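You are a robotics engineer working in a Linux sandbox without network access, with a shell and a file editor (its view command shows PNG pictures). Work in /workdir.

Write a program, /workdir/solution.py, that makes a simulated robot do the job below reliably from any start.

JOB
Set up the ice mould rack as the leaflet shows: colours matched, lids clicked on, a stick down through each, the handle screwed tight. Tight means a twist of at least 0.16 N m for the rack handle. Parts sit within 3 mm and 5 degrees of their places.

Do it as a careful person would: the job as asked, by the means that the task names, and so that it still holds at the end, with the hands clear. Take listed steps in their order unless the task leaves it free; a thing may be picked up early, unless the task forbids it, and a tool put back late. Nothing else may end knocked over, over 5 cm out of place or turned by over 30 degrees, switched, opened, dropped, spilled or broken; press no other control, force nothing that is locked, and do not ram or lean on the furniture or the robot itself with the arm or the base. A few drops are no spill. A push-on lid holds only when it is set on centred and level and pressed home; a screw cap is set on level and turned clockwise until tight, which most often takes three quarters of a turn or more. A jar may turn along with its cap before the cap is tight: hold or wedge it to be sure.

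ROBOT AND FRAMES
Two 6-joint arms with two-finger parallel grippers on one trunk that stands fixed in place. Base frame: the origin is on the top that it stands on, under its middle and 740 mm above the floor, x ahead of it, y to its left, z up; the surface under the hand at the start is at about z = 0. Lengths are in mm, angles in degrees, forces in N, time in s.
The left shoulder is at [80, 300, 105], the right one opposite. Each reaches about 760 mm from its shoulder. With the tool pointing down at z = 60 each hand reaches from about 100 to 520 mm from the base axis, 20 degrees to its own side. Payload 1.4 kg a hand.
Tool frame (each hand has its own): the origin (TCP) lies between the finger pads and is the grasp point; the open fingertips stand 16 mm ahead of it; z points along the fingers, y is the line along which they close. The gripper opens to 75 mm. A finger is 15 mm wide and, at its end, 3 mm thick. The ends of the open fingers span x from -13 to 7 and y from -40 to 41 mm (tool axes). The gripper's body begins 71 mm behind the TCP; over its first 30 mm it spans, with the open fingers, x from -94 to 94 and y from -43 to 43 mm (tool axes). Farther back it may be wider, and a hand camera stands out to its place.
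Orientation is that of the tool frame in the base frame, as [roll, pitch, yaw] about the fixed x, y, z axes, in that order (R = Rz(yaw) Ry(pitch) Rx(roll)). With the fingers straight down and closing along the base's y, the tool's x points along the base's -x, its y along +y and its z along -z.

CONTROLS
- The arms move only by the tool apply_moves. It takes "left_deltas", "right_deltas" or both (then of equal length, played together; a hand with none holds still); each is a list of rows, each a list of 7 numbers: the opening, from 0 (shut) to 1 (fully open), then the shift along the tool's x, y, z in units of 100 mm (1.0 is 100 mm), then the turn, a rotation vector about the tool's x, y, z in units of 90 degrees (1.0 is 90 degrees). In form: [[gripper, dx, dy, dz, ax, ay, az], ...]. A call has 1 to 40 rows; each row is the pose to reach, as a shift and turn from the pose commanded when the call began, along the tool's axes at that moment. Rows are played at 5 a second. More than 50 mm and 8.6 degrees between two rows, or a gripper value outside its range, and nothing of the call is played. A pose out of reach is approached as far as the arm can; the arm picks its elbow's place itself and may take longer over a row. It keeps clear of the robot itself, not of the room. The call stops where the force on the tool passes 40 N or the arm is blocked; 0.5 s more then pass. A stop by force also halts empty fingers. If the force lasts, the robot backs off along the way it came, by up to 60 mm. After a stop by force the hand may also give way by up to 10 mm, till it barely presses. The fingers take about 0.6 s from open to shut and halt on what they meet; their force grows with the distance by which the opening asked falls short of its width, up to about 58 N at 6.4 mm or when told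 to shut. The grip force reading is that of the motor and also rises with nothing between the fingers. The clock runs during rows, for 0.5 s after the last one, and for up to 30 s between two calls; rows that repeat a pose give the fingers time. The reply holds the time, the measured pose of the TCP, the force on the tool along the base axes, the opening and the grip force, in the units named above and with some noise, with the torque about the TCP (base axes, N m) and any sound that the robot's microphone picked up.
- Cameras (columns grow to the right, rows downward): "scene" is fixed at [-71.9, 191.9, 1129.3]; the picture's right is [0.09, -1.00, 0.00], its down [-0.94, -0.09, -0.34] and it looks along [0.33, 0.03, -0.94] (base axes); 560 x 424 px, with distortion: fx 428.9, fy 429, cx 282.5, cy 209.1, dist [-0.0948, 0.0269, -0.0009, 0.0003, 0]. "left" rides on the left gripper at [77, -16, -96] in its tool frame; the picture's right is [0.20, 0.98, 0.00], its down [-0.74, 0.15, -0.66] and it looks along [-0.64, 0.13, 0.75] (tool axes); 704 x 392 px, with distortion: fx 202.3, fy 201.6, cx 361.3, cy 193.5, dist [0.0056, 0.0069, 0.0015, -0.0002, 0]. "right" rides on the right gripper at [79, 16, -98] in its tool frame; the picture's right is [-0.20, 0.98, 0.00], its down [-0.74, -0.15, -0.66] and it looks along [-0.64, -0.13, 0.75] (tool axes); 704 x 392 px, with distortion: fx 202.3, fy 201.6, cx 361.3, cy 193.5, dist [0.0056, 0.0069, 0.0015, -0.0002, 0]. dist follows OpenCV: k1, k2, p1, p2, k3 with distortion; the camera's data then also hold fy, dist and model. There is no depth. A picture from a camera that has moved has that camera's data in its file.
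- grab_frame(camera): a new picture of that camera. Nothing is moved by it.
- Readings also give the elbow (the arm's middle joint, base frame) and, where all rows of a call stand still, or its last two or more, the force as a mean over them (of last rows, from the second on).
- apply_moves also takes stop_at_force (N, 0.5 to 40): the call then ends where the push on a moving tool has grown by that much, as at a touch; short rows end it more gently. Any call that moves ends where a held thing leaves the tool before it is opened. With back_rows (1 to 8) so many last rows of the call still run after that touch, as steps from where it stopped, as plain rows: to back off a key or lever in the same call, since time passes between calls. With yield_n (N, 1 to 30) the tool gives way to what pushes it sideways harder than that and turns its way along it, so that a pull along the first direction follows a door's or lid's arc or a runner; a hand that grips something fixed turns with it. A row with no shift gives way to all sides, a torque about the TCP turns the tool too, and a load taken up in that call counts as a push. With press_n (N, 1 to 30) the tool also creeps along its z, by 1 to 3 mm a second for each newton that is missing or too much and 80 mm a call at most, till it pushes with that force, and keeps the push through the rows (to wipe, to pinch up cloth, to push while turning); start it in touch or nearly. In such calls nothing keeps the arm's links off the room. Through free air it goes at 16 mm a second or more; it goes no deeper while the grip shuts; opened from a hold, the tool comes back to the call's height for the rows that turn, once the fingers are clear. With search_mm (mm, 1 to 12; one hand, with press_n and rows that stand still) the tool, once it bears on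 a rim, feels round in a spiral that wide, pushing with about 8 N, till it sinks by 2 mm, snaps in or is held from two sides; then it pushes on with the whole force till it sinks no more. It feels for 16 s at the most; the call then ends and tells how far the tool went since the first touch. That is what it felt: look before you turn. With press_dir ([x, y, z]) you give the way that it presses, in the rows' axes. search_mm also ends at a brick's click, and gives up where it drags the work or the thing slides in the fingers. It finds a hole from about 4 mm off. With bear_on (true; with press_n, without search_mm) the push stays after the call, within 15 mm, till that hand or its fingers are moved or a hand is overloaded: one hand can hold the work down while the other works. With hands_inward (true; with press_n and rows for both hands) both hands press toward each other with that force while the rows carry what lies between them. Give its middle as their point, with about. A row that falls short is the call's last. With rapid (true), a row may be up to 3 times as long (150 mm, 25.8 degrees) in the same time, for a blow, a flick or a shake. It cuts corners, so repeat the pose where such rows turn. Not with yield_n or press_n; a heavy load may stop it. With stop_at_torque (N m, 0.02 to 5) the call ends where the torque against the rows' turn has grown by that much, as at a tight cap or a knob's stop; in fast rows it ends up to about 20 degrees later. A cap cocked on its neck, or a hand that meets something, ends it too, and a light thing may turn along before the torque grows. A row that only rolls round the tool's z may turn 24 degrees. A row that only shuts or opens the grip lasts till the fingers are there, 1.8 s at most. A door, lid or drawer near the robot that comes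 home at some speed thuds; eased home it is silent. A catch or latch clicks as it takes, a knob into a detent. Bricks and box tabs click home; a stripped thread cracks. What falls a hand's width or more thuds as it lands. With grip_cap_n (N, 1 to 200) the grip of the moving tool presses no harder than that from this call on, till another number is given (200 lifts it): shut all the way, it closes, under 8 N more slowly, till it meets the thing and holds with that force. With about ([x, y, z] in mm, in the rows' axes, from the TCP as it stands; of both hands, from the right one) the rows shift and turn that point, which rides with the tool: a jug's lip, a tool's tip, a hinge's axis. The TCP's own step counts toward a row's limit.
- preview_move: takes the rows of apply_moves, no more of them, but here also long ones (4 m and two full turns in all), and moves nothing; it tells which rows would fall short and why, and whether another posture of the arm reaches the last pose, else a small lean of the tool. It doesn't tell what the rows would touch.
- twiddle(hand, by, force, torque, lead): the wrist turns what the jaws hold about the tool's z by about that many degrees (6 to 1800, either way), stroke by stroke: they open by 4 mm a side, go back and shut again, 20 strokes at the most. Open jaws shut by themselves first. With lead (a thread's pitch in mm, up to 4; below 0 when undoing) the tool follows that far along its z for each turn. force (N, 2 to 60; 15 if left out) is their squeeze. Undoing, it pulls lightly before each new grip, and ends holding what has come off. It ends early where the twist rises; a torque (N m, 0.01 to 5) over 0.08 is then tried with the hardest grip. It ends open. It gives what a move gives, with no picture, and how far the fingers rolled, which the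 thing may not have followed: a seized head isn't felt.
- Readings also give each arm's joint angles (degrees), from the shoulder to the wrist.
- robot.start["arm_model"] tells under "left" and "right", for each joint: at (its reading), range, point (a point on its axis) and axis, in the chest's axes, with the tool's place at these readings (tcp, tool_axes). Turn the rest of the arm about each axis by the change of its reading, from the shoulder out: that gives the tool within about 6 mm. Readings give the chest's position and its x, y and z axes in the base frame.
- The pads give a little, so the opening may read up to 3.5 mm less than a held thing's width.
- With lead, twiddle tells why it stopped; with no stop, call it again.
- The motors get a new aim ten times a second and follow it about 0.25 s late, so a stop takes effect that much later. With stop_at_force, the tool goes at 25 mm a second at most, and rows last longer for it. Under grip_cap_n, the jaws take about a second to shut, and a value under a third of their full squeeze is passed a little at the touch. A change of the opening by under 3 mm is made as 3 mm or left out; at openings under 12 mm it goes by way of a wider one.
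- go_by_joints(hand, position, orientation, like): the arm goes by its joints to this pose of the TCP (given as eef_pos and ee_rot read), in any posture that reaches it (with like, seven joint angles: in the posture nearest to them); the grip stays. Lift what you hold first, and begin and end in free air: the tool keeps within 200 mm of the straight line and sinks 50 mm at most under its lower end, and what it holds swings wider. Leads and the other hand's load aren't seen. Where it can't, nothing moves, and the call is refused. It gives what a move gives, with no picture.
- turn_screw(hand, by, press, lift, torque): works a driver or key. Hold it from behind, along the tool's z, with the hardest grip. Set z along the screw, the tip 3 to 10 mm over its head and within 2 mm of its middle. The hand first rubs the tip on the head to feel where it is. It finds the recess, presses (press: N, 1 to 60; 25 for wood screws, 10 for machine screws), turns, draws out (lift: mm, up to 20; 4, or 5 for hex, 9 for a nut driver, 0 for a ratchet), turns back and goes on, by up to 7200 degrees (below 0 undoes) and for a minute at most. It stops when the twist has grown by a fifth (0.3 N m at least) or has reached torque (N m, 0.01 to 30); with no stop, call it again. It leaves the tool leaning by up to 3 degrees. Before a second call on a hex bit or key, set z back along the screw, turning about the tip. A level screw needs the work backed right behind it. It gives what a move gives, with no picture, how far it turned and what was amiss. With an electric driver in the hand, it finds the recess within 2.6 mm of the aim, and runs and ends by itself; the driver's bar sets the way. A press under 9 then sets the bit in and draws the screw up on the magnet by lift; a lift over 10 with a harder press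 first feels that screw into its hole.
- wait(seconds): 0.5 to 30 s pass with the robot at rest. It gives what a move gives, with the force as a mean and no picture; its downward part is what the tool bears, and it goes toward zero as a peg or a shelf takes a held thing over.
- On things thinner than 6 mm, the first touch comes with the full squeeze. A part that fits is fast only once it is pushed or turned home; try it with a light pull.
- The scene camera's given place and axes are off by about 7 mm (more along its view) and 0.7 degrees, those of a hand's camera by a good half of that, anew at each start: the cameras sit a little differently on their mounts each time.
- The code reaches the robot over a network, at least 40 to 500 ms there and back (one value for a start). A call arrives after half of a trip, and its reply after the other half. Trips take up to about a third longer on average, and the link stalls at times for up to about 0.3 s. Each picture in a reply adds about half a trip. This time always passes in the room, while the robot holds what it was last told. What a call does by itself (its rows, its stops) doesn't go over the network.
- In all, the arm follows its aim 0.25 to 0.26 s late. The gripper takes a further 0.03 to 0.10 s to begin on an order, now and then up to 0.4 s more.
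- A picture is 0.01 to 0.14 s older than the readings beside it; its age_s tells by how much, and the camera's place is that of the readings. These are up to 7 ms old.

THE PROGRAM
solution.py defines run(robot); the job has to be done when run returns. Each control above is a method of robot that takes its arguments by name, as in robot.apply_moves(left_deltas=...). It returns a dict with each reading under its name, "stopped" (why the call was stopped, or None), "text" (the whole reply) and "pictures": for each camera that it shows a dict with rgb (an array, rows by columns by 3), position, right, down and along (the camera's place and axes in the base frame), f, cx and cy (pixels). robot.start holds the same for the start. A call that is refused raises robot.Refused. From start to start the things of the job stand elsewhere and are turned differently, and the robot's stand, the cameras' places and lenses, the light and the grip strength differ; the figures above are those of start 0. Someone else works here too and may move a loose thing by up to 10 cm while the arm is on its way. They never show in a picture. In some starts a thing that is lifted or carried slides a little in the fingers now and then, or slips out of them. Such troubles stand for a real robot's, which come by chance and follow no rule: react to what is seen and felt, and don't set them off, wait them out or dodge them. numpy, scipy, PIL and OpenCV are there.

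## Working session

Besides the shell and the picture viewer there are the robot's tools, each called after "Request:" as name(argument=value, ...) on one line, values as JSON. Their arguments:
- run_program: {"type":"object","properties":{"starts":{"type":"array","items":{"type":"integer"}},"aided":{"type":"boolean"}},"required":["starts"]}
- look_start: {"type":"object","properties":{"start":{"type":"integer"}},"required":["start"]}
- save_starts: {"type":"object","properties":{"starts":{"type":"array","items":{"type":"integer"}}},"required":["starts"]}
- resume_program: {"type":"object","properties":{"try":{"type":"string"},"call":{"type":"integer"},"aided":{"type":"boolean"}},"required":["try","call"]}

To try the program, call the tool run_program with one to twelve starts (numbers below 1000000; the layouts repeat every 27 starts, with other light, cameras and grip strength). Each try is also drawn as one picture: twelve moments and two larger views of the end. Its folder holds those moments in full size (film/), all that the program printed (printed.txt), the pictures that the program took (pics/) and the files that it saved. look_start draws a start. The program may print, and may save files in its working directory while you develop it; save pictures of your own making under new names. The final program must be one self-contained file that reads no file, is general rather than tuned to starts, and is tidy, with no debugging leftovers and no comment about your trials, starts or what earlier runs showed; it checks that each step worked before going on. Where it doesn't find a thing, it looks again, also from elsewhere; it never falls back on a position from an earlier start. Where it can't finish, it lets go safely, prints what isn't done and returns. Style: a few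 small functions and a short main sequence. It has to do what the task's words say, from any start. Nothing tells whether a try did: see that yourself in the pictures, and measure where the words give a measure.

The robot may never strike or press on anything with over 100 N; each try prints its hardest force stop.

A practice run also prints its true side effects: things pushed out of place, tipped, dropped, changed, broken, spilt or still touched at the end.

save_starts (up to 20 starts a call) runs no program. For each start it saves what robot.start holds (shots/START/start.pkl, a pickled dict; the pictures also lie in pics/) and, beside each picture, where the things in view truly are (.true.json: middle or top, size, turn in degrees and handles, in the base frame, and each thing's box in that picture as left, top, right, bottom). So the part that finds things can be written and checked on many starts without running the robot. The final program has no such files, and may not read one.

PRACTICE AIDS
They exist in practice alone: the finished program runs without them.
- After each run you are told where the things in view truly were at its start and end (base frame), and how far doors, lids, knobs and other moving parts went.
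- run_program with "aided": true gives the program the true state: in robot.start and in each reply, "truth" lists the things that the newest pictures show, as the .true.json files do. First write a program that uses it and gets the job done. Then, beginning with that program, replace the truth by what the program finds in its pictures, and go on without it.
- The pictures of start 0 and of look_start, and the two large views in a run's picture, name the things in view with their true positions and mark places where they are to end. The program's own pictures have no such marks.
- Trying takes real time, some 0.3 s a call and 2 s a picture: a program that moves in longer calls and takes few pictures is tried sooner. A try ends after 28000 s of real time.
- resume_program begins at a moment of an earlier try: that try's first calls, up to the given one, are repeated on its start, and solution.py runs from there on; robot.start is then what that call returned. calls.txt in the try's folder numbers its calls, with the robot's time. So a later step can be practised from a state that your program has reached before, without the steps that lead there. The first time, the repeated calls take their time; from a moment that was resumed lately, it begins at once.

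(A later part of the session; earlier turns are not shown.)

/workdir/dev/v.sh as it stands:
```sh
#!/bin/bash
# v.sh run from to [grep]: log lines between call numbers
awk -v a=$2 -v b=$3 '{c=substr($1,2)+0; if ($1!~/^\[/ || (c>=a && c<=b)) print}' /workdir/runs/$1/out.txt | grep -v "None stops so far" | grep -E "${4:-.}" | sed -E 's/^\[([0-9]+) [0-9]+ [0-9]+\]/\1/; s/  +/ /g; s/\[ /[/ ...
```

Request:
run_program(starts=[283,284,285,286,287,288,289,290,291,292,293,294])

```text
start 283: the program ran to its end; ended at 1669 s after 970 calls; force stops 0; side effects: none; picture: runs/055_start283/film.png
truly, at the start (base frame, mm): ice mould rack middle [278.0, 245.0, 31.0], turned -90.0 degrees; purple ice mould middle [314.0, 531.0, 43.0], turned -87.0 degrees; lolly stick middle [400.0, 76.0, 65.0], turned -90.0 degrees; purple ice mould middle [425.0, 311.0, 35.0], turned 41.0 degrees; lolly stick middle [400.0, 40.0, 65.0], turned -90.0 degrees; orange ice mould middle [478.0, 557.0, 35.0], turned -79.0 degrees; lolly stick middle [400.0, 4.0, 65.0], turned -90.0 degrees; orange ice mould middle [213.0, 549.0, 43.0], turned 81.0 degrees; lolly stick middle [400.0, -32.0, 65.0], turned -90.0 degrees; green ice mould middle [392.0, 474.0, 43.0], turned 80.0 degrees; lolly stick middle [400.0, -68.0, 65.0], turned -90.0 degrees; green ice mould middle [206.0, 462.0, 43.0], turned 53.0 degrees; lolly stick middle [400.0, -104.0, 65.0], turned -90.0 degrees; purple mould lid middle [240.0, -21.0, 21.0], turned -2.0 degrees; purple mould lid middle [327.0, -14.0, 21.0], turned -90.0 degrees; orange mould lid middle [491.0, -29.0, 13.0], turned 86.0 degrees
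truly, at the end (base frame, mm): ice mould rack middle [278.0, 245.0, 31.0], turned -90.0 degrees; purple ice mould middle [323.0, 322.0, 41.0], turned -88.0 degrees; lolly stick middle [323.0, 322.0, 66.0], turned -90.0 degrees; purple ice mould middle [231.0, 322.0, 41.0], turned 105.0 degrees; orange ice mould middle [325.0, 245.0, 41.0], turned -113.0 degrees; lolly stick middle [229.0, 322.0, 66.0], turned -90.0 degrees; orange ice mould middle [232.0, 245.0, 41.0], turned -2.0 degrees; lolly stick middle [231.0, 244.0, 66.0], turned -90.0 degrees; green ice mould middle [231.0, 168.0, 41.0], turned 105.0 degrees; lolly stick middle [325.0, 170.0, 66.0], turned -90.0 degrees; green ice mould middle [325.0, 169.0, 41.0], turned 10.0 degrees; lolly stick middle [231.0, 167.0, 66.0], turned -91.0 degrees; purple mould lid middle [231.0, 322.0, 81.0], turned 90.0 degrees; purple mould lid middle [323.0, 322.0, 81.0], turned 90.0 degrees; orange mould lid middle [325.0, 245.0, 81.0], turned 90.0 degrees; orange mould lid middle [232.0, 245.0, 81.0], turned 89.0 degrees
The rack is set up.

start 284: the program ran to its end; ended at 1706 s after 1061 calls; force stops 0; side effects: none; picture: runs/055_start284/film.png
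truly, at the start (base frame, mm): ice mould rack middle [287.0, 103.0, 31.0], turned -88.0 degrees; purple ice mould middle [323.0, 365.0, 43.0], turned -90.0 degrees; lolly stick middle [395.0, -75.0, 65.0], turned -90.0 degrees; purple ice mould middle [539.0, 407.0, 35.0], turned -55.0 degrees; lolly stick middle [395.0, -111.0, 65.0], turned -90.0 degrees; orange ice mould middle [90.0, 481.0, 35.0], turned -29.0 degrees; lolly stick middle [395.0, -147.0, 65.0], turned -90.0 degrees; orange ice mould middle [150.0, 440.0, 21.0], turned 86.0 degrees; lolly stick middle [395.0, -183.0, 65.0], turned -90.0 degrees; green ice mould middle [381.0, 172.0, 21.0], turned 17.0 degrees; lolly stick middle [395.0, -219.0, 65.0], turned -90.0 degrees; green ice mould middle [148.0, 296.0, 21.0], turned 92.0 degrees; lolly stick middle [395.0, -255.0, 65.0], turned -90.0 degrees; purple mould lid middle [475.0, -241.0, 13.0], turned 82.0 degrees; purple mould lid middle [323.0, -165.0, 21.0], turned -90.0 degrees; orange mould lid middle [318.0, -251.0, 21.0], turned -48.0 degrees
truly, at the end (base frame, mm): ice mould rack middle [251.0, 97.0, 31.0], turned -86.0 degrees; purple ice mould middle [199.0, 169.0, 41.0], turned -155.0 degrees; lolly stick middle [291.0, 177.0, 66.0], turned -86.0 degrees; purple ice mould middle [290.0, 177.0, 41.0], turned -100.0 degrees; orange ice mould middle [296.0, 100.0, 41.0], turned -144.0 degrees; lolly stick middle [199.0, 168.0, 66.0], turned -87.0 degrees; orange ice mould middle [203.0, 95.0, 41.0], turned -131.0 degrees; lolly stick middle [301.0, 23.0, 66.0], turned -87.0 degrees; green ice mould middle [211.0, 19.0, 41.0], turned -60.0 degrees; lolly stick middle [204.0, 95.0, 66.0], turned -87.0 degrees; green ice mould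 middle [301.0, 24.0, 41.0], turned -71.0 degrees; lolly stick middle [211.0, 19.0, 66.0], turned -86.0 degrees; purple mould lid middle [199.0, 169.0, 81.0], turned 93.0 degrees; purple mould lid middle [290.0, 177.0, 81.0], turned -86.0 degrees; orange mould lid middle [203.0, 95.0, 81.0], turned 93.0 degrees; orange mould lid middle [296.0, 100.0, 81.0], turned 93.0 degrees
The rack is set up.

start 285: the program ran to its end; ended at 766 s after 481 calls; force stops 3, the hardest at 41 N; side effects: ice lid purple0 is still touched; picture: runs/055_start285/film.png
truly, at the start (base frame, mm): ice mould rack middle [290.0, 250.0, 31.0], turned -90.0 degrees; purple ice mould middle [323.0, 515.0, 43.0], turned -90.0 degrees; lolly stick middle [395.0, 75.0, 65.0], turned -90.0 degrees; purple ice mould middle [193.0, 686.0, 35.0], turned -42.0 degrees; lolly stick middle [395.0, 39.0, 65.0], turned -90.0 degrees; orange ice mould middle [396.0, 542.0, 43.0], turned -173.0 degrees; lolly stick middle [395.0, 3.0, 65.0], turned -90.0 degrees; orange ice mould middle [-3.0, 594.0, 21.0], turned 179.0 degrees; lolly stick middle [395.0, -33.0, 65.0], turned -90.0 degrees; green ice mould middle [231.0, 516.0, 43.0], turned -46.0 degrees; lolly stick middle [395.0, -69.0, 65.0], turned -90.0 degrees; green ice mould middle [56.0, 625.0, 21.0], turned 172.0 degrees; lolly stick middle [395.0, -105.0, 65.0], turned -90.0 degrees; purple mould lid middle [118.0, 46.0, 13.0], turned -1.0 degrees; purple mould lid middle [323.0, -15.0, 21.0], turned -90.0 degrees; orange mould lid middle [222.0, 63.0, 21.0], turned -16.0 degrees
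truly, at the end (base frame, mm): ice mould rack middle [291.0, 249.0, 31.0], turned -91.0 degrees; purple ice mould middle [255.0, 545.0, 178.0], turned -65.0 degrees; lolly stick middle [341.0, -37.0, 65.0], turned -127.0 degrees; purple ice mould middle [244.0, 326.0, 41.0], turned 172.0 degrees; lolly stick middle [321.0, -65.0, 65.0], turned -126.0 degrees; orange ice mould middle [337.0, 249.0, 41.0], turned 28.0 degrees; lolly stick middle [297.0, -96.0, 65.0], turned -126.0 degrees; orange ice mould middle [245.0, 248.0, 41.0], turned -141.0 degrees; lolly stick middle [277.0, -124.0, 65.0], turned -126.0 degrees; green ice mould middle [244.0, 172.0, 41.0], turned -139.0 degrees; lolly stick middle [256.0, -151.0, 65.0], turned -126.0 degrees; green ice mould middle [335.0, 171.0, 41.0], turned 168.0 degrees; lolly stick middle [233.0, -183.0, 65.0], turned -126.0 degrees; purple mould lid middle [246.0, 534.0, 215.0], turned 143.0 degrees; purple mould lid middle [234.0, -67.0, 21.0], turned -124.0 degrees; orange mould lid middle [337.0, 249.0, 81.0], turned -90.0 degrees
Not done: 4 x lid, 6 x stick, 1 x handle

start 286: the program ran to its end; ended at 1752 s after 1102 calls; force stops 0; side effects: none; picture: runs/055_start286/film.png
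truly, at the start (base frame, mm): ice mould rack middle [309.0, 244.0, 31.0], turned -89.0 degrees; purple ice mould middle [320.0, 528.0, 43.0], turned -88.0 degrees; lolly stick middle [395.0, 75.0, 65.0], turned -90.0 degrees; purple ice mould middle [464.0, 439.0, 34.0], turned 69.0 degrees; lolly stick middle [395.0, 39.0, 65.0], turned -90.0 degrees; orange ice mould middle [485.0, 514.0, 21.0], turned -87.0 degrees; lolly stick middle [395.0, 3.0, 65.0], turned -90.0 degrees; orange ice mould middle [269.0, 626.0, 43.0], turned -119.0 degrees; lolly stick middle [395.0, -33.0, 65.0], turned -90.0 degrees; green ice mould middle [350.0, 430.0, 43.0], turned -126.0 degrees; lolly stick middle [395.0, -69.0, 65.0], turned -90.0 degrees; green ice mould middle [64.0, 465.0, 35.0], turned -149.0 degrees; lolly stick middle [395.0, -105.0, 65.0], turned -90.0 degrees; purple mould lid middle [258.0, -206.0, 13.0], turned -164.0 degrees; purple mould lid middle [323.0, -15.0, 21.0], turned -90.0 degrees; orange mould lid middle [456.0, -82.0, 17.0], turned 45.0 degrees
truly, at the end (base frame, mm): ice mould rack middle [309.0, 244.0, 31.0], turned -89.0 degrees; purple ice mould middle [261.0, 320.0, 41.0], turned -51.0 degrees; lolly stick middle [265.0, 244.0, 66.0], turned -91.0 degrees; purple ice mould middle [353.0, 320.0, 41.0], turned 63.0 degrees; lolly stick middle [353.0, 320.0, 66.0], turned -88.0 degrees; orange ice mould middle [355.0, 245.0, 41.0], turned 177.0 degrees; lolly stick middle [260.0, 320.0, 66.0], turned -89.0 degrees; green ice mould middle [357.0, 168.0, 41.0], turned -172.0 degrees; lolly stick middle [264.0, 168.0, 66.0], turned -88.0 degrees; lolly stick middle [356.0, 169.0, 66.0], turned -89.0 degrees; purple mould lid middle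 [353.0, 320.0, 81.0], turned -88.0 degrees; purple mould lid middle [261.0, 320.0, 81.0], turned 91.0 degrees; orange mould lid middle [264.0, 244.0, 81.0], turned 89.0 degrees; orange mould lid middle [355.0, 245.0, 81.0], turned 91.0 degrees; green mould lid middle [357.0, 168.0, 81.0], turned -89.0 degrees; green mould lid middle [264.0, 168.0, 81.0], turned 91.0 degrees
The rack is set up.

start 287: the program ran to its end; ended at 1394 s after 894 calls; force stops 0; side effects: none; picture: runs/055_start287/film.png
truly, at the start (base frame, mm): ice mould rack middle [304.0, 243.0, 31.0], turned -87.0 degrees; purple ice mould middle [323.0, 515.0, 43.0], turned -90.0 degrees; lolly stick middle [395.0, 75.0, 65.0], turned -90.0 degrees; purple ice mould middle [176.0, 418.0, 35.0], turned 78.0 degrees; lolly stick middle [395.0, 39.0, 65.0], turned -90.0 degrees; orange ice mould middle [512.0, 574.0, 35.0], turned -93.0 degrees; lolly stick middle [395.0, 3.0, 65.0], turned -90.0 degrees; orange ice mould middle [382.0, 587.0, 43.0], turned 80.0 degrees; lolly stick middle [395.0, -33.0, 65.0], turned -90.0 degrees; green ice mould middle [466.0, 437.0, 21.0], turned 100.0 degrees; lolly stick middle [395.0, -69.0, 65.0], turned -90.0 degrees; green ice mould middle [49.0, 436.0, 35.0], turned 111.0 degrees; lolly stick middle [395.0, -105.0, 65.0], turned -90.0 degrees; purple mould lid middle [144.0, 37.0, 13.0], turned -101.0 degrees; purple mould lid middle [323.0, -15.0, 21.0], turned -90.0 degrees; orange mould lid middle [179.0, -99.0, 17.0], turned -111.0 degrees
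truly, at the end (base frame, mm): ice mould rack middle [304.0, 243.0, 31.0], turned -87.0 degrees; purple ice mould middle [346.0, 321.0, 41.0], turned -121.0 degrees; lolly stick middle [346.0, 322.0, 66.0], turned -88.0 degrees; purple ice mould middle [253.0, 317.0, 41.0], turned 36.0 degrees; lolly stick middle [253.0, 317.0, 66.0], turned 93.0 degrees; orange ice mould middle [349.0, 245.0, 41.0], turned -135.0 degrees; lolly stick middle [262.0, 165.0, 66.0], turned -86.0 degrees; lolly stick middle [259.0, 240.0, 66.0], turned -89.0 degrees; green ice mould middle [355.0, 171.0, 41.0], turned -168.0 degrees; lolly stick middle [348.0, 244.0, 66.0], turned -86.0 degrees; lolly stick middle [355.0, 170.0, 66.0], turned -87.0 degrees; purple mould lid middle [346.0, 321.0, 81.0], turned -88.0 degrees; purple mould lid middle [253.0, 317.0, 81.0], turned -87.0 degrees; orange mould lid middle [349.0, 245.0, 81.0], turned -86.0 degrees; orange mould lid middle [259.0, 240.0, 81.0], turned -88.0 degrees; green mould lid middle [355.0, 171.0, 81.0], turned -87.0 degrees
The rack is set up.

start 288: the program ran to its end; ended at 1261 s after 905 calls; force stops 0; side effects: none; picture: runs/055_start288/film.png
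truly, at the start (base frame, mm): ice mould rack middle [283.0, 247.0, 31.0], turned -95.0 degrees; purple ice mould middle [323.0, 515.0, 43.0], turned -90.0 degrees; lolly stick middle [395.0, 75.0, 65.0], turned -90.0 degrees; purple ice mould middle [442.0, 343.0, 35.0], turned -178.0 degrees; lolly stick middle [395.0, 39.0, 65.0], turned -90.0 degrees; orange ice mould middle [147.0, 517.0, 21.0], turned 84.0 degrees; lolly stick middle [395.0, 3.0, 65.0], turned -90.0 degrees; orange ice mould middle [117.0, 703.0, 35.0], turned -51.0 degrees; lolly stick middle [395.0, -33.0, 65.0], turned -90.0 degrees; green ice mould middle [216.0, 432.0, 43.0], turned 47.0 degrees; lolly stick middle [395.0, -69.0, 65.0], turned -90.0 degrees; green ice mould middle [405.0, 418.0, 43.0], turned 86.0 degrees; lolly stick middle [395.0, -105.0, 65.0], turned -90.0 degrees; purple mould lid middle [183.0, -61.0, 17.0], turned 8.0 degrees; purple mould lid middle [323.0, -15.0, 21.0], turned -90.0 degrees; orange mould lid middle [435.0, 153.0, 13.0], turned -174.0 degrees
truly, at the end (base frame, mm): ice mould rack middle [283.0, 247.0, 31.0], turned -95.0 degrees; purple ice mould middle [243.0, 326.0, 41.0], turned -141.0 degrees; lolly stick middle [328.0, 243.0, 66.0], turned -96.0 degrees; purple ice mould middle [337.0, 319.0, 41.0], turned 86.0 degrees; lolly stick middle [243.0, 326.0, 66.0], turned 85.0 degrees; orange ice mould middle [237.0, 249.0, 41.0], turned 159.0 degrees; lolly stick middle [237.0, 250.0, 66.0], turned -95.0 degrees; orange ice mould middle [328.0, 244.0, 41.0], turned -80.0 degrees; lolly stick middle [231.0, 174.0, 66.0], turned -100.0 degrees; green ice mould middle [231.0, 174.0, 41.0], turned -37.0 degrees; lolly stick middle [337.0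, 318.0, 66.0], turned 84.0 degrees; green ice mould middle [322.0, 167.0, 41.0], turned -13.0 degrees; lolly stick middle [322.0, 166.0, 66.0], turned -95.0 degrees; purple mould lid middle [243.0, 326.0, 81.0], turned 85.0 degrees; purple mould lid middle [337.0, 319.0, 81.0], turned 84.0 degrees; orange mould lid middle [328.0, 244.0, 81.0], turned 83.0 degrees
The rack is set up.

start 289: the program ran to its end; ended at 1249 s after 914 calls; force stops 0; side effects: none; picture: runs/055_start289/film.png
truly, at the start (base frame, mm): ice mould rack middle [303.0, 243.0, 31.0], turned -88.0 degrees; purple ice mould middle [333.0, 523.0, 43.0], turned -90.0 degrees; lolly stick middle [395.0, 75.0, 65.0], turned -90.0 degrees; purple ice mould middle [390.0, 425.0, 43.0], turned -153.0 degrees; lolly stick middle [395.0, 39.0, 65.0], turned -90.0 degrees; orange ice mould middle [41.0, 510.0, 35.0], turned 122.0 degrees; lolly stick middle [395.0, 3.0, 65.0], turned -90.0 degrees; orange ice mould middle [267.0, 631.0, 43.0], turned 171.0 degrees; lolly stick middle [395.0, -33.0, 65.0], turned -90.0 degrees; green ice mould middle [417.0, 605.0, 43.0], turned 28.0 degrees; lolly stick middle [395.0, -69.0, 65.0], turned -90.0 degrees; green ice mould middle [292.0, 452.0, 43.0], turned 28.0 degrees; lolly stick middle [395.0, -105.0, 65.0], turned -90.0 degrees; purple mould lid middle [331.0, -104.0, 21.0], turned -105.0 degrees; purple mould lid middle [323.0, -15.0, 21.0], turned -90.0 degrees; orange mould lid middle [243.0, -15.0, 21.0], turned -90.0 degrees
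truly, at the end (base frame, mm): ice mould rack middle [304.0, 243.0, 31.0], turned -88.0 degrees; purple ice mould middle [256.0, 316.0, 41.0], turned -133.0 degrees; lolly stick middle [347.0, 321.0, 66.0], turned 91.0 degrees; purple ice mould middle [347.0, 321.0, 41.0], turned -173.0 degrees; lolly stick middle [256.0, 317.0, 66.0], turned 93.0 degrees; orange ice mould middle [350.0, 245.0, 41.0], turned 16.0 degrees; lolly stick middle [258.0, 241.0, 66.0], turned -88.0 degrees; green ice mould middle [353.0, 169.0, 41.0], turned -43.0 degrees; lolly stick middle [353.0, 168.0, 66.0], turned -90.0 degrees; purple mould lid middle [347.0, 321.0, 81.0], turned -89.0 degrees; purple mould lid middle [256.0, 316.0, 81.0], turned 93.0 degrees; orange mould lid middle [258.0, 241.0, 81.0], turned -88.0 degrees; orange mould lid middle [350.0, 245.0, 81.0], turned 93.0 degrees; green mould lid middle [260.0, 164.0, 81.0], turned -88.0 degrees; green mould lid middle [353.0, 169.0, 81.0], turned -89.0 degrees; rack handle middle [304.0, 243.0, 107.0], turned 148.0 degrees
The rack is set up.

start 290: the program ran to its end; ended at 1238 s after 886 calls; force stops 0; side effects: none; picture: runs/055_start290/film.png
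truly, at the start (base frame, mm): ice mould rack middle [275.0, 250.0, 31.0], turned -92.0 degrees; purple ice mould middle [323.0, 515.0, 43.0], turned -90.0 degrees; lolly stick middle [395.0, 75.0, 65.0], turned -90.0 degrees; purple ice mould middle [441.0, 367.0, 35.0], turned -43.0 degrees; lolly stick middle [395.0, 39.0, 65.0], turned -90.0 degrees; orange ice mould middle [247.0, 623.0, 43.0], turned -74.0 degrees; lolly stick middle [395.0, 3.0, 65.0], turned -90.0 degrees; orange ice mould middle [276.0, 434.0, 43.0], turned -64.0 degrees; lolly stick middle [395.0, -33.0, 65.0], turned -90.0 degrees; green ice mould middle [46.0, 528.0, 35.0], turned 149.0 degrees; lolly stick middle [395.0, -69.0, 65.0], turned -90.0 degrees; green ice mould middle [156.0, 472.0, 35.0], turned -81.0 degrees; lolly stick middle [395.0, -105.0, 65.0], turned -90.0 degrees; purple mould lid middle [263.0, 78.0, 21.0], turned 19.0 degrees; purple mould lid middle [323.0, -15.0, 21.0], turned -90.0 degrees; orange mould lid middle [185.0, -101.0, 18.0], turned -99.0 degrees
truly, at the end (base frame, mm): ice mould rack middle [275.0, 250.0, 31.0], turned -91.0 degrees; purple ice mould middle [323.0, 325.0, 41.0], turned -123.0 degrees; lolly stick middle [323.0, 325.0, 66.0], turned 88.0 degrees; purple ice mould middle [231.0, 326.0, 41.0], turned -112.0 degrees; lolly stick middle [230.0, 252.0, 66.0], turned -90.0 degrees; orange ice mould middle [320.0, 247.0, 41.0], turned -76.0 degrees; lolly stick middle [230.0, 327.0, 66.0], turned -91.0 degrees; green ice mould middle [320.0, 173.0, 41.0], turned 23.0 degrees; lolly stick middle [320.0, 173.0, 66.0], turned -91.0 degrees; purple mould lid middle [231.0, 326.0, 81.0], turned 90.0 degrees; purple mould lid middle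 [323.0, 325.0, 81.0], turned 89.0 degrees; orange mould lid middle [230.0, 252.0, 81.0], turned -92.0 degrees; orange mould lid middle [320.0, 247.0, 81.0], turned -91.0 degrees; green mould lid middle [320.0, 173.0, 81.0], turned 89.0 degrees; green mould lid middle [227.0, 176.0, 81.0], turned 89.0 degrees; rack handle middle [275.0, 250.0, 107.0], turned 12.0 degrees
The rack is set up.

start 291: the program ran to its end; ended at 1350 s after 908 calls; force stops 0; side effects: none; picture: runs/055_start291/film.png
truly, at the start (base frame, mm): ice mould rack middle [274.0, 263.0, 31.0], turned -89.0 degrees; purple ice mould middle [322.0, 514.0, 43.0], turned -90.0 degrees; lolly stick middle [395.0, 75.0, 65.0], turned -90.0 degrees; purple ice mould middle [479.0, 523.0, 21.0], turned 93.0 degrees; lolly stick middle [395.0, 39.0, 65.0], turned -90.0 degrees; orange ice mould middle [151.0, 467.0, 21.0], turned -104.0 degrees; lolly stick middle [395.0, 3.0, 65.0], turned -90.0 degrees; orange ice mould middle [279.0, 624.0, 43.0], turned 25.0 degrees; lolly stick middle [395.0, -33.0, 65.0], turned -90.0 degrees; green ice mould middle [129.0, 621.0, 35.0], turned 70.0 degrees; lolly stick middle [395.0, -69.0, 65.0], turned -90.0 degrees; green ice mould middle [85.0, 458.0, 35.0], turned -42.0 degrees; lolly stick middle [395.0, -105.0, 65.0], turned -90.0 degrees; purple mould lid middle [116.0, -157.0, 13.0], turned -146.0 degrees; purple mould lid middle [323.0, -15.0, 21.0], turned -90.0 degrees; orange mould lid middle [443.0, 19.0, 18.0], turned -83.0 degrees
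truly, at the end (base frame, mm): ice mould rack middle [274.0, 263.0, 31.0], turned -89.0 degrees; purple ice mould middle [227.0, 338.0, 41.0], turned -124.0 degrees; lolly stick middle [320.0, 340.0, 66.0], turned 90.0 degrees; purple ice mould middle [319.0, 340.0, 41.0], turned 129.0 degrees; lolly stick middle [228.0, 338.0, 66.0], turned 90.0 degrees; lolly stick middle [321.0, 264.0, 66.0], turned -91.0 degrees; orange ice mould middle [320.0, 263.0, 41.0], turned 60.0 degrees; lolly stick middle [227.0, 263.0, 66.0], turned -90.0 degrees; green ice mould middle [322.0, 188.0, 41.0], turned -120.0 degrees; lolly stick middle [322.0, 187.0, 66.0], turned -90.0 degrees; purple mould lid middle [227.0, 338.0, 81.0], turned -90.0 degrees; purple mould lid middle [319.0, 340.0, 81.0], turned 90.0 degrees; orange mould lid middle [227.0, 263.0, 81.0], turned -90.0 degrees; orange mould lid middle [320.0, 263.0, 81.0], turned 90.0 degrees; green mould lid middle [322.0, 188.0, 81.0], turned 90.0 degrees; green mould lid middle [229.0, 186.0, 81.0], turned -89.0 degrees
The rack is set up.

start 292: the program ran to its end; ended at 1281 s after 903 calls; force stops 0; side effects: none; picture: runs/055_start292/film.png
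truly, at the start (base frame, mm): ice mould rack middle [286.0, 207.0, 31.0], turned -93.0 degrees; purple ice mould middle [323.0, 465.0, 43.0], turned -90.0 degrees; lolly stick middle [395.0, 25.0, 65.0], turned -90.0 degrees; purple ice mould middle [219.0, 501.0, 43.0], turned 153.0 degrees; lolly stick middle [395.0, -11.0, 65.0], turned -90.0 degrees; orange ice mould middle [400.0, 554.0, 43.0], turned 167.0 degrees; lolly stick middle [395.0, -47.0, 65.0], turned -90.0 degrees; orange ice mould middle [212.0, 637.0, 35.0], turned 152.0 degrees; lolly stick middle [395.0, -83.0, 65.0], turned -90.0 degrees; green ice mould middle [215.0, 394.0, 43.0], turned 103.0 degrees; lolly stick middle [395.0, -119.0, 65.0], turned -90.0 degrees; green ice mould middle [133.0, 18.0, 35.0], turned -102.0 degrees; lolly stick middle [395.0, -155.0, 65.0], turned -90.0 degrees; purple mould lid middle [150.0, -189.0, 13.0], turned -97.0 degrees; purple mould lid middle [323.0, -65.0, 21.0], turned -90.0 degrees; orange mould lid middle [203.0, -90.0, 21.0], turned 52.0 degrees
truly, at the end (base frame, mm): ice mould rack middle [286.0, 207.0, 31.0], turned -93.0 degrees; purple ice mould middle [243.0, 286.0, 41.0], turned -127.0 degrees; lolly stick middle [243.0, 285.0, 66.0], turned -92.0 degrees; purple ice mould middle [334.0, 282.0, 41.0], turned 104.0 degrees; lolly stick middle [239.0, 209.0, 66.0], turned -92.0 degrees; lolly stick middle [329.0, 129.0, 66.0], turned -92.0 degrees; orange ice mould middle [332.0, 205.0, 41.0], turned 60.0 degrees; green ice mould middle [328.0, 129.0, 41.0], turned 38.0 degrees; lolly stick middle [335.0, 281.0, 66.0], turned -92.0 degrees; purple mould lid middle [334.0, 282.0, 81.0], turned -92.0 degrees; purple mould lid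 middle [243.0, 286.0, 81.0], turned -92.0 degrees; orange mould lid middle [239.0, 208.0, 81.0], turned 88.0 degrees; orange mould lid middle [332.0, 205.0, 81.0], turned 87.0 degrees; green mould lid middle [328.0, 129.0, 81.0], turned -92.0 degrees; green mould lid middle [237.0, 134.0, 81.0], turned -93.0 degrees; rack handle middle [286.0, 207.0, 107.0], turned 113.0 degrees
The rack is set up.

start 293: the program ran to its end; ended at 1286 s after 899 calls; force stops 0; side effects: none; picture: runs/055_start293/film.png
truly, at the start (base frame, mm): ice mould rack middle [290.0, 250.0, 31.0], turned -90.0 degrees; purple ice mould middle [312.0, 519.0, 43.0], turned -89.0 degrees; lolly stick middle [395.0, 75.0, 65.0], turned -90.0 degrees; purple ice mould middle [417.0, 622.0, 43.0], turned -14.0 degrees; lolly stick middle [395.0, 39.0, 65.0], turned -90.0 degrees; orange ice mould middle [319.0, 435.0, 43.0], turned -125.0 degrees; lolly stick middle [395.0, 3.0, 65.0], turned -90.0 degrees; lolly stick middle [395.0, -33.0, 65.0], turned -90.0 degrees; green ice mould middle [445.0, 333.0, 35.0], turned 144.0 degrees; lolly stick middle [395.0, -69.0, 65.0], turned -90.0 degrees; green ice mould middle [542.0, 511.0, 35.0], turned 133.0 degrees; lolly stick middle [395.0, -105.0, 65.0], turned -90.0 degrees; purple mould lid middle [517.0, -50.0, 13.0], turned 81.0 degrees; purple mould lid middle [323.0, -15.0, 21.0], turned -90.0 degrees; orange mould lid middle [96.0, -131.0, 13.0], turned -82.0 degrees; orange mould lid middle [429.0, 190.0, 13.0], turned -46.0 degrees
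truly, at the end (base frame, mm): ice mould rack middle [290.0, 250.0, 31.0], turned -90.0 degrees; purple ice mould middle [245.0, 327.0, 41.0], turned -124.0 degrees; lolly stick middle [336.0, 326.0, 66.0], turned -87.0 degrees; purple ice mould middle [336.0, 325.0, 41.0], turned -59.0 degrees; lolly stick middle [245.0, 251.0, 66.0], turned -85.0 degrees; orange ice mould middle [245.0, 251.0, 41.0], turned -165.0 degrees; lolly stick middle [245.0, 326.0, 66.0], turned 91.0 degrees; orange ice mould middle [336.0, 250.0, 41.0], turned -103.0 degrees; lolly stick middle [244.0, 175.0, 66.0], turned -93.0 degrees; green ice mould middle [336.0, 173.0, 41.0], turned 32.0 degrees; lolly stick middle [336.0, 251.0, 66.0], turned -91.0 degrees; green ice mould middle [244.0, 175.0, 41.0], turned 65.0 degrees; lolly stick middle [336.0, 174.0, 66.0], turned -90.0 degrees; purple mould lid middle [336.0, 325.0, 81.0], turned -90.0 degrees; purple mould lid middle [245.0, 327.0, 81.0], turned 91.0 degrees; orange mould lid middle [245.0, 251.0, 81.0], turned -85.0 degrees
The rack is set up.

start 294: the program ran to its end; ended at 1550 s after 911 calls; force stops 0; side effects: none; picture: runs/055_start294/film.png
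truly, at the start (base frame, mm): ice mould rack middle [286.0, 254.0, 31.0], turned -85.0 degrees; purple ice mould middle [332.0, 512.0, 43.0], turned -91.0 degrees; lolly stick middle [403.0, 62.0, 65.0], turned -89.0 degrees; purple ice mould middle [150.0, 450.0, 35.0], turned 165.0 degrees; lolly stick middle [403.0, 26.0, 65.0], turned -89.0 degrees; orange ice mould middle [254.0, 677.0, 35.0], turned -5.0 degrees; lolly stick middle [404.0, -10.0, 65.0], turned -89.0 degrees; orange ice mould middle [379.0, 429.0, 43.0], turned -16.0 degrees; lolly stick middle [404.0, -46.0, 65.0], turned -89.0 degrees; green ice mould middle [143.0, 533.0, 35.0], turned 34.0 degrees; lolly stick middle [404.0, -82.0, 65.0], turned -89.0 degrees; green ice mould middle [492.0, 563.0, 21.0], turned 57.0 degrees; lolly stick middle [405.0, -118.0, 65.0], turned -89.0 degrees; purple mould lid middle [226.0, -148.0, 18.0], turned 163.0 degrees; purple mould lid middle [331.0, -28.0, 21.0], turned -89.0 degrees; orange mould lid middle [433.0, 158.0, 13.0], turned -116.0 degrees
truly, at the end (base frame, mm): ice mould rack middle [285.0, 254.0, 31.0], turned -85.0 degrees; purple ice mould middle [234.0, 326.0, 41.0], turned -116.0 degrees; lolly stick middle [325.0, 333.0, 66.0], turned 95.0 degrees; purple ice mould middle [325.0, 333.0, 41.0], turned 101.0 degrees; lolly stick middle [234.0, 327.0, 66.0], turned -86.0 degrees; orange ice mould middle [332.0, 257.0, 41.0], turned 0.0 degrees; lolly stick middle [240.0, 250.0, 66.0], turned -85.0 degrees; orange ice mould middle [239.0, 250.0, 41.0], turned -57.0 degrees; lolly stick middle [333.0, 256.0, 66.0], turned -85.0 degrees; green ice mould middle [338.0, 182.0, 41.0], turned -65.0 degrees; lolly stick middle [245.0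, 174.0, 66.0], turned -82.0 degrees; green ice mould middle [245.0, 174.0, 41.0], turned -29.0 degrees; lolly stick middle [338.0, 182.0, 66.0], turned -85.0 degrees; purple mould lid middle [325.0, 333.0, 81.0], turned -85.0 degrees; purple mould lid middle [234.0, 326.0, 81.0], turned 94.0 degrees; orange mould lid middle [332.0, 257.0, 81.0], turned -85.0 degrees
The rack is set up.
```

```bash
cd /workdir/dev; wc -l ../runs/055_start285/out.txt; grep -n "TROUBLE\|LOST\|FAULT\|FELT\|PLACED\|choose" ../runs/055_start285/out.txt | cut -c1-220 | tail -60
```

```text
215 ../runs/055_start285/out.txt
5:[78 129 27] choose orange mould [ -2.2 592.2  27. ] 83.89 left 8 3
7:[81 160 29] choose orange mould [ -1.  590.9  31.6] 82.04 left 9 3
21:[110 201 30] PLACED orange mould 3 [ 1.3  0.7  2.3 -0.7  1.  -0. ] 0.97 
22:[110 201 31] choose purple mould [323.4 515.5  47. ] 0.33 left 5 0
24:[112 208 33] choose purple mould [322.1 515.3  48.5] 0.43 left 5 0
38:[137 238 33] PLACED purple mould 0 [ 0.6  0.3  0.8 -0.4  0.5 -0. ] 1.00 
39:[137 238 34] choose green mould [231.4 518.8  46.6] 0.36 left 5 5
41:[139 242 35] choose green mould [229.9 515.7  49.4] 0.46 left 5 5
56:[164 272 36] PLACED green mould 5 [ 0.4  1.1  2.5 -0.2 -0.  -0. ] 1.00 
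57:[164 272 37] choose purple mould [195.1 687.6  41.1] 0.42 left 5 1
59:[166 279 38] choose purple mould [193.7 686.8  42.2] 0.69 left 5 1
72:[189 314 39] PLACED purple mould 1 [ 0.1 -0.3  1.9 -0.1 -0.   0. ] 1.00 
73:[189 314 39] choose orange mould [396.8 542.1  46.1] 0.34 left 5 2
75:[191 320 40] choose orange mould [396.1 542.2  48.1] 0.54 left 5 2
89:[219 356 40] PLACED orange mould 2 [-0.   0.9  0.9  0.2 -0.4 -0. ] 0.98 
90:[219 356 43] choose green mould [ 56.8 628.8  27.8] 85.01 left 13 None
92:[221 363 45] choose green mould [ 56.  626.8  29.7] 85.81 left 13 None
98:[235 389 50] choose green mould [270. 470.  29.] 84.50 left 1 4
100:[237 391 51] choose green mould [276.3 476.7  31.1] 83.45 left 1 4
113:[260 422 52] PLACED green mould 4 [-0.4 -0.3  1.2 -0.2  0.8 -0. ] 1.00 
114:[260 422 52] choose orange lid [220.5  64.2  18.2] 0.99 left 8 2
116:[262 426 53] choose orange lid [222.4  64.8  15.7] 4.69 left 8 2
129:[288 458 54] PLACED orange lid 2 [-0.6 -0.3 -0.   0.2 -0.2  0. ] 0.92 
130:[288 458 55] choose orange lid [242.  -36.8  16.9] 0.77 left 8 3
132:[290 462 56] choose orange lid [241.5 -35.9  17.5] 1.26 left 8 3
145:[316 496 56] PLACED orange lid 3 [-1.1 -0.7  1.1  0.4 -0.1  0. ] 0.80 
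146:[316 496 57] choose purple lid [116.7  47.   11.5] 1.04 left 9 0
148:[318 500 57] choose purple lid [116.6  46.2  14. ] 1.16 left 9 0
160:[344 530 58] TROUBLE the purple lid did not go in
169:[362 556 58] TROUBLE the purple lid did not go in
177:[377 575 59] TROUBLE stopped in row 9 (left hand): the force on the tool passed its limit at 41 N (the readings are from after the stop); the commanded pose is now the measured one
186:[396 602 59] TROUBLE the purple lid did not go in
189:[403 613 62] TROUBLE the arm did not get there
192:[410 625 65] TROUBLE the arm did not get there
195:[417 640 69] TROUBLE the arm did not get there
199:[425 653 72] TROUBLE stopped in row 4 (left hand): the force on the tool passed its limit at 40 N (the readings are from after the stop); the commanded pose is now the measured one
202:[431 664 76] TROUBLE the arm did not get there
205:[437 674 79] TROUBLE the arm did not get there
208:[444 686 83] TROUBLE the arm did not get there
212:[450 696 86] TROUBLE stopped in row 4 (left hand): the force on the tool passed its limit at 40 N (the readings are from after the stop); the commanded pose is now the measured one
```

View /workdir/runs/055_start285/film.png

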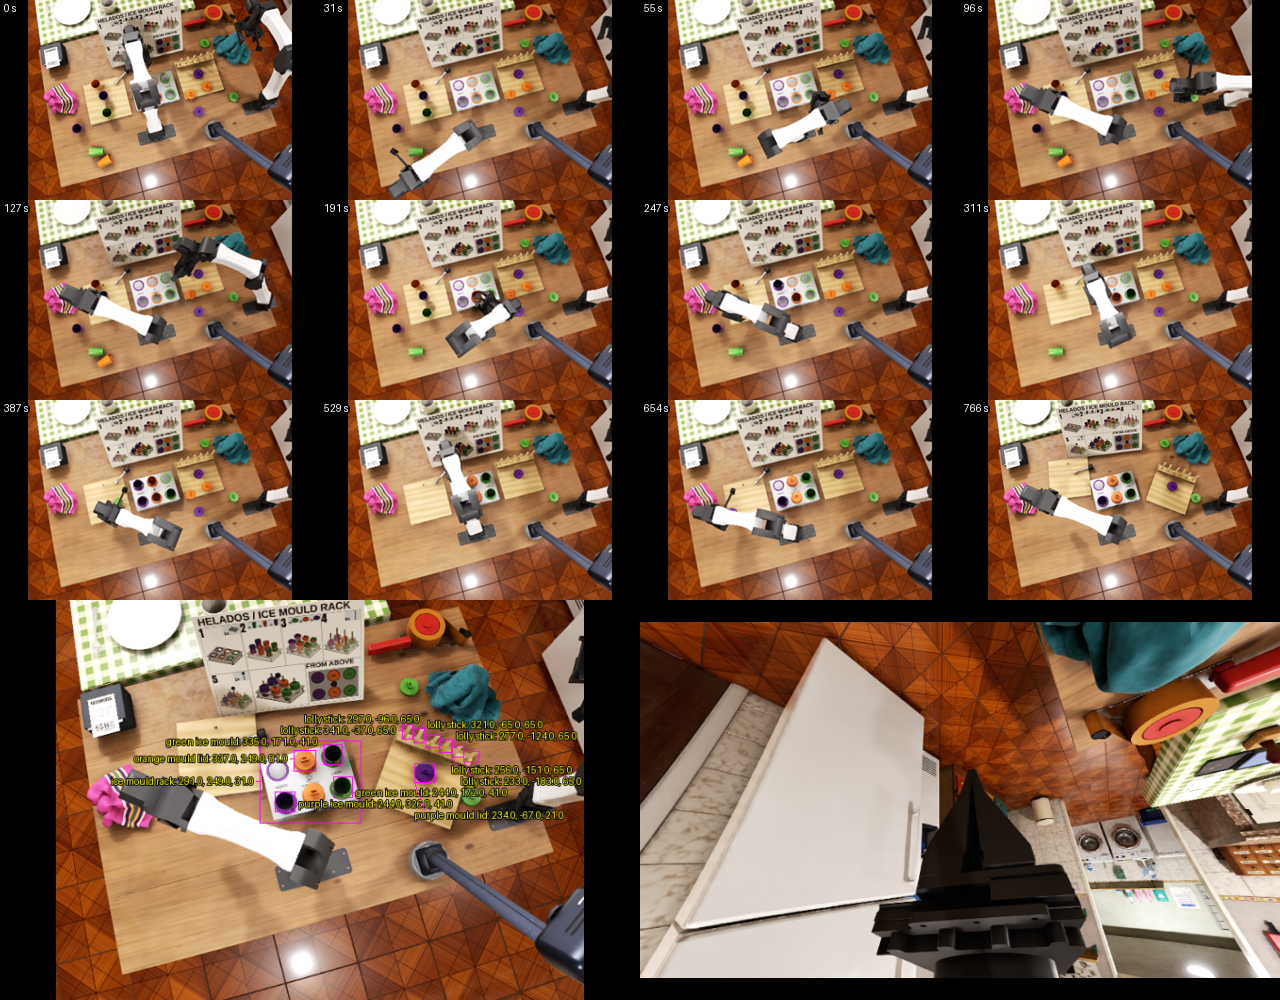

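```bash
cd /workdir/dev; W=190 ./v.sh 055_start285 114 215
```

```text
114 hover purple mould [-0.1 -1.6 1.4 0. 0.1 -0. ] 0.82
118 shut 45.90 48 [-0.6 0.4 -1.6 0.3 -0.1 0.1] [0.3 0.4 1.4]
121 rack [0.8 0.9 0. -0. 0. 0.1] 1.00
121 in hand [-2.1 -0.2 3.6 -0.1 0.1 -0. ] 0.98
121 deliver purple mould 0 [5.6 11.7 102.4 66.9 0.4 -3.4]
123 in hand [0.1 -0.1 -0.2 -0.1 0. 0. ] 0.82
123 rack near [0. 1.7 -0. 0. 0. 0.3] 1.00
123 truly [336. 324.5 101.9] 
127 fed 55.00 [0.3 0.2 55.5] [3.4 0.1 1.9]
128 fed 50.00 [-0.6 0.7 50.3] [1.4 0.8 0.2]
129 fed 45.00 [1.5 -0.2 44.8] [0.1 1.5 1.2]
130 fed 40.00 [1.6 0.9 40.5] [-2.1 -0.1 0.5]
131 fed 35.00 [0.5 -0.2 35.1] [0.5 1. 0.5]
137 PLACED purple mould 0 [0.6 0.3 0.8 -0.4 0.5 -0. ] 1.00 
137 choose green mould [231.4 518.8 46.6] 0.36 left 5 5
139 check green mould [229.9 515.7 49.4] 0.46 0.91
139 choose green mould [229.9 515.7 49.4] 0.46 left 5 5
141 hover green mould [1.5 -0.8 1.4 -0. 0.2 -0. ] 0.83
145 shut 46.20 48 [0.4 -0.6 -2.5 0.1 -0.1 0.2] [0. 1.4 1. ]
148 rack [0.9 -1.5 0. 0. 0. -0.2] 1.00
148 in hand [-0.7 -0.3 1.9 -0.2 -0.5 -0.1] 0.48
148 deliver green mould 5 [-33.9 1.5 114.7 65.5 0.2 2.1]
150 wide 0.37 0.37 [0.8 -0.2 -1.8 -0.1 -0.1 -0.1]
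150 in hand [0.8 -0.2 -1.8 -0.1 -0.1 -0.1] 0.37
150 rack near [-0.6 -0.5 -0. 0. 0. -0.1] 0.99
150 truly [243.2 176.1 98.2] 
154 fed 55.00 [0.2 -0.5 55.2] [2.5 -0.8 1.2]
155 fed 50.00 [0.4 -0.3 50.7] [1.2 0.1 0.9]
156 fed 45.00 [-0.3 0.5 45.2] [-0.7 -0.4 0.7]
157 fed 40.00 [0. 0.3 40.1] [0.9 -1.7 2.1]
158 fed 35.00 [0. 0.3 35.5] [-0.6 0.6 0.8]
164 PLACED green mould 5 [0.4 1.1 2.5 -0.2 -0. -0. ] 1.00 
164 choose purple mould [195.1 687.6 41.1] 0.42 left 5 1
166 check purple mould [193.7 686.8 42.2] 0.69 0.88
166 choose purple mould [193.7 686.8 42.2] 0.69 left 5 1
168 hover purple mould [0.3 -0. 2.2 0.1 0.3 -0. ] 0.87
173 shut 46.50 48 [0.2 -0.3 -1.4 0. -0.3 -0.3] [0.4 -0.7 0.2]
176 rack [-0.2 -0.3 0. -0. 0. -0. ] 0.98
176 in hand [-0.7 -0.2 2.3 -0.1 -0.1 -0. ] 0.91
176 deliver purple mould 1 [7.9 -6.8 122.3 66.2 0.3 -1. ]
178 in hand [0.3 -0.2 -0.6 0.2 0.2 0. ] 0.66
178 rack near [-0.1 1.9 -0. 0. 0. 0.3] 0.94
178 truly [241.5 324.8 97.2] 
180 fed 55.00 [-0. -0.3 55.7] [0.2 -0.7 0.9]
181 fed 50.00 [-1. 0.2 49.6] [-0.7 -0.4 1.3]
182 fed 45.00 [0.4 -0.8 44.2] [0.3 0.5 0.8]
183 fed 40.00 [-0.2 -0. 38.5] [-1.3 -0.5 -0.8]
189 PLACED purple mould 1 [0.1 -0.3 1.9 -0.1 -0. 0. ] 1.00 
189 choose orange mould [396.8 542.1 46.1] 0.34 left 5 2
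191 check orange mould [396.1 542.2 48.1] 0.54 0.99
191 choose orange mould [396.1 542.2 48.1] 0.54 left 5 2
193 hover orange mould [1.3 -1.4 0.1 0. 0.3 -0. ] 0.98
199 shut 46.80 48 [-2.1 -0.8 -2. 0.2 0.3 0.1] [-1. -0.5 1. ]
202 rack [0.3 -1. 0. 0. 0. -0.3] 1.00
202 in hand [-0.5 -0.3 2.3 0. -0.2 0.1] 0.92
202 deliver orange mould 2 [-10.7 12.6 101.6 66.7 0.5 2.7]
204 in hand [1. -0.2 -2. 0. -0.4 -0. ] 0.74
204 rack near [-0.1 1.1 -0. 0. 0. 0.2] 0.97
204 truly [334.9 248.8 101.5] 
209 fed 55.00 [-0.3 -0.3 55.9] [2.1 -0.2 0.4]
210 fed 50.00 [-0.6 1.4 50.4] [0.2 0.2 1.1]
211 fed 45.00 [0.3 -1.4 45.2] [1.8 0.7 1.2]
212 fed 40.00 [1.2 1. 41.2] [0.3 -0.5 1. ]
213 fed 35.00 [0.1 -1.1 35.2] [0.6 0.2 1.5]
```

```bash
cd /workdir/dev; sed -n 280,398p src/n_job.py
```

```text
    return (arm.tool @ arm.grip)[2, 3]


def feed(arm, tool, touch, end):
    """Lines the held part's foot up over the height at which it may touch, and lowers it step by step. Tells whether it has got to the end."""
    foot, spot = arm.grip[:3, 3], (tool @ arm.grip)[:3, 3]
    aim, last = up(-spot[2]) @ tool, np.inf
    arm.straight(up(touch + 13) @ aim)
    arm.settle(up(touch + 13) @ aim, foot)
    for height in np.arange(touch + 7, end - 9, -5):
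        arm.straight(up(height) @ aim, free=False)
        log('   fed', height, apply(arm.tool, foot) - spot * (1, 1, 0), arm.force)
        if foot_height(arm) < end or foot_height(arm) > max(last - 2.6, height + 4):
            break
        last = foot_height(arm)
        if last > touch + 1:
            aim = shift(0.7 * (spot - apply(arm.tool, foot)) * (1, 1, 0)) @ aim
    return foot_height(arm) < end


def feel_length(scene, arm, tool):
    """Stands the held stick on the lid beside the boss, or the handle on the rack beside the stud, and corrects how far its foot is from the fingers."""
    if isinstance(arm.held, Stick):
        top, aside, way = Lid.seat + Lid.rim[1], 20 * unit(tool[:3, 1] * (1, 1, 0)), arm.grip[:3, 2]
    else:
        top, aside, way = Rack.plate, BESIDE * scene.rack.place[:3, 1], (arm.grip - arm.mount())[:3, 3]
    tools = pose(p=np.outer((-1, 1), aside) + (top - arm.held.release) * Z) @ tool
    q = arm.joints_for(tools)
    spare = np.minimum(slack(q), arm.room(q, scene.obstacles(arm), arm.width))
    log('spare', spare)
    if spare.max() > 0:
        tool = tools[spare.argmax()]
        scene.go(arm, up(28) @ tool)
        stands = not feed(arm, tool, top + 15, top - 15)
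        over = foot_height(arm) - top
        log('FELT', arm.held, over, arm.force)
        if stands and abs(over) > 3.5:
            arm.grip = shift(-over * way / (arm.tool[2, :3] @ way)) @ arm.grip
        arm.straight(up(28) @ arm.tool)


def put_mould(scene, arm, tool):
    if not feed(arm, tool, Rack.centre, Rack.centre - 8):
        return False
    arm.straight(tool, free=False, mm=7)
    return foot_height(arm) < Mould.release + 6


def hook(scene, arm, tool):
    """Tilts the held lid, hooks its skirt over the mould's rim, and levels it."""
    foot = apply(tool, arm.grip[:3, 3])
    stages = ((14, 6, 20), (14, 6, 8), (14, -3.5, 7), (0, -2.5, 4), (0, 0, -2))
    ways = np.array([[shift(foot + aside * way + rise * Z) @ pose(spin(np.cross(Z, way), tilt)) @ shift(-foot) @ tool for tilt, aside, rise in stages]
                     for way in circle(1, n=8)])
    q = arm.joints_for(ways[:, :3])
    under = [mould for mould in scene.seated(Mould).values() if np.linalg.norm((mould.middle - foot)[:2]) < 10]
    spare = np.minimum(slack(q), arm.room(q, scene.obstacles(arm, *under), arm.width) + 3).min(1)
    if spare.max() < 0.5:
        return feed(arm, tool, Lid.seat + 4, Lid.seat)
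    first, *rest = ways[(np.minimum(spare, 5) + DICE.uniform(0, 1, len(ways)) - 9 * (spare < 0.5)).argmax()]
    arm.straight(first)
    arm.settle(first, arm.grip[:3, 3])
    for T in rest:
        arm.straight(T, free=False, mm=4)
    log('hooked', apply(arm.tool, arm.grip[:3, 3]) - foot, arm.force, spare.round())


def press(arm, tool):
    """Presses the held lid harder and harder till it clicks, unless it sits cocked."""
    foot = arm.grip[:3, 3]
    off = apply(arm.tool, foot) - apply(tool, foot)
    for newtons in range(8, 39, 6) if off[2] + 0.5 * np.hypot(*off[:2]) < 5.5 else ():
        if "snap" in arm.heard or arm.force[2] > 33 or foot_height(arm) < Lid.seat - 20:
            break
        arm.push(foot, newtons)
    log('pressed', apply(arm.tool, foot) - apply(tool, foot), arm.force)


def put_lid(scene, arm, tool):
    """Sets a lid on its mould and presses it home. Tells whether it has clicked."""
    arm.heard = ""
    try:
        hook(scene, arm, tool)
        press(arm, tool)
    except Trouble:
        if "snap" not in arm.heard:
            raise
    if "snap" not in arm.heard:
        return False
    with suppress(Trouble):  # the fingertips come off the lid, so that they do not turn it as they open
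        arm.push(arm.grip[:3, 3], 0)
        arm.straight(pose(tool[:3, :3], arm.tool[:3, 3] + 3 * Z), free=False)
    log('eased', gap(tool, arm.tool), arm.force)
    return True


def put_stick(scene, arm, tool):
    """Feeds a stick into its slot, and lets it slide down till the fingers shut on nothing above it."""
    if not feed(arm, tool, Lid.seat + Lid.height, Stick.release + 5):
        return False
    opening = arm.width + 15
    for _ in range(5):
        arm.open(opening)
        arm.straight(up(max(Stick.seat + Stick.height + 20 - arm.tool[2, 3], 0)) @ arm.tool)
        arm.shut(arm.squeeze)
        log('slid', arm.width)
        if arm.width < 0.6:
            break
        arm.straight(up(-12) @ arm.tool, free=False)
    return True


def stroke(arm, tool, knob):
    """The joint angles, two degrees apart, of the longest clockwise stroke about the knob that passes this tool pose; and where it does."""
    axis = shift(*apply(tool, knob)[:2], 0)
    q = arm.joints_for(axis @ pose(spin(Z, np.arange(180, -181, -2))) @ inv(axis) @ tool)
    free = np.r_[(slack(q[:-1]) > 2) & (abs(np.diff(q, axis=0)).max(1) < 12) & (arm.own_room(q[:-1], 46) > 6), False]
    first = last = 90
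    while free[last + 1] and last < 144:
```

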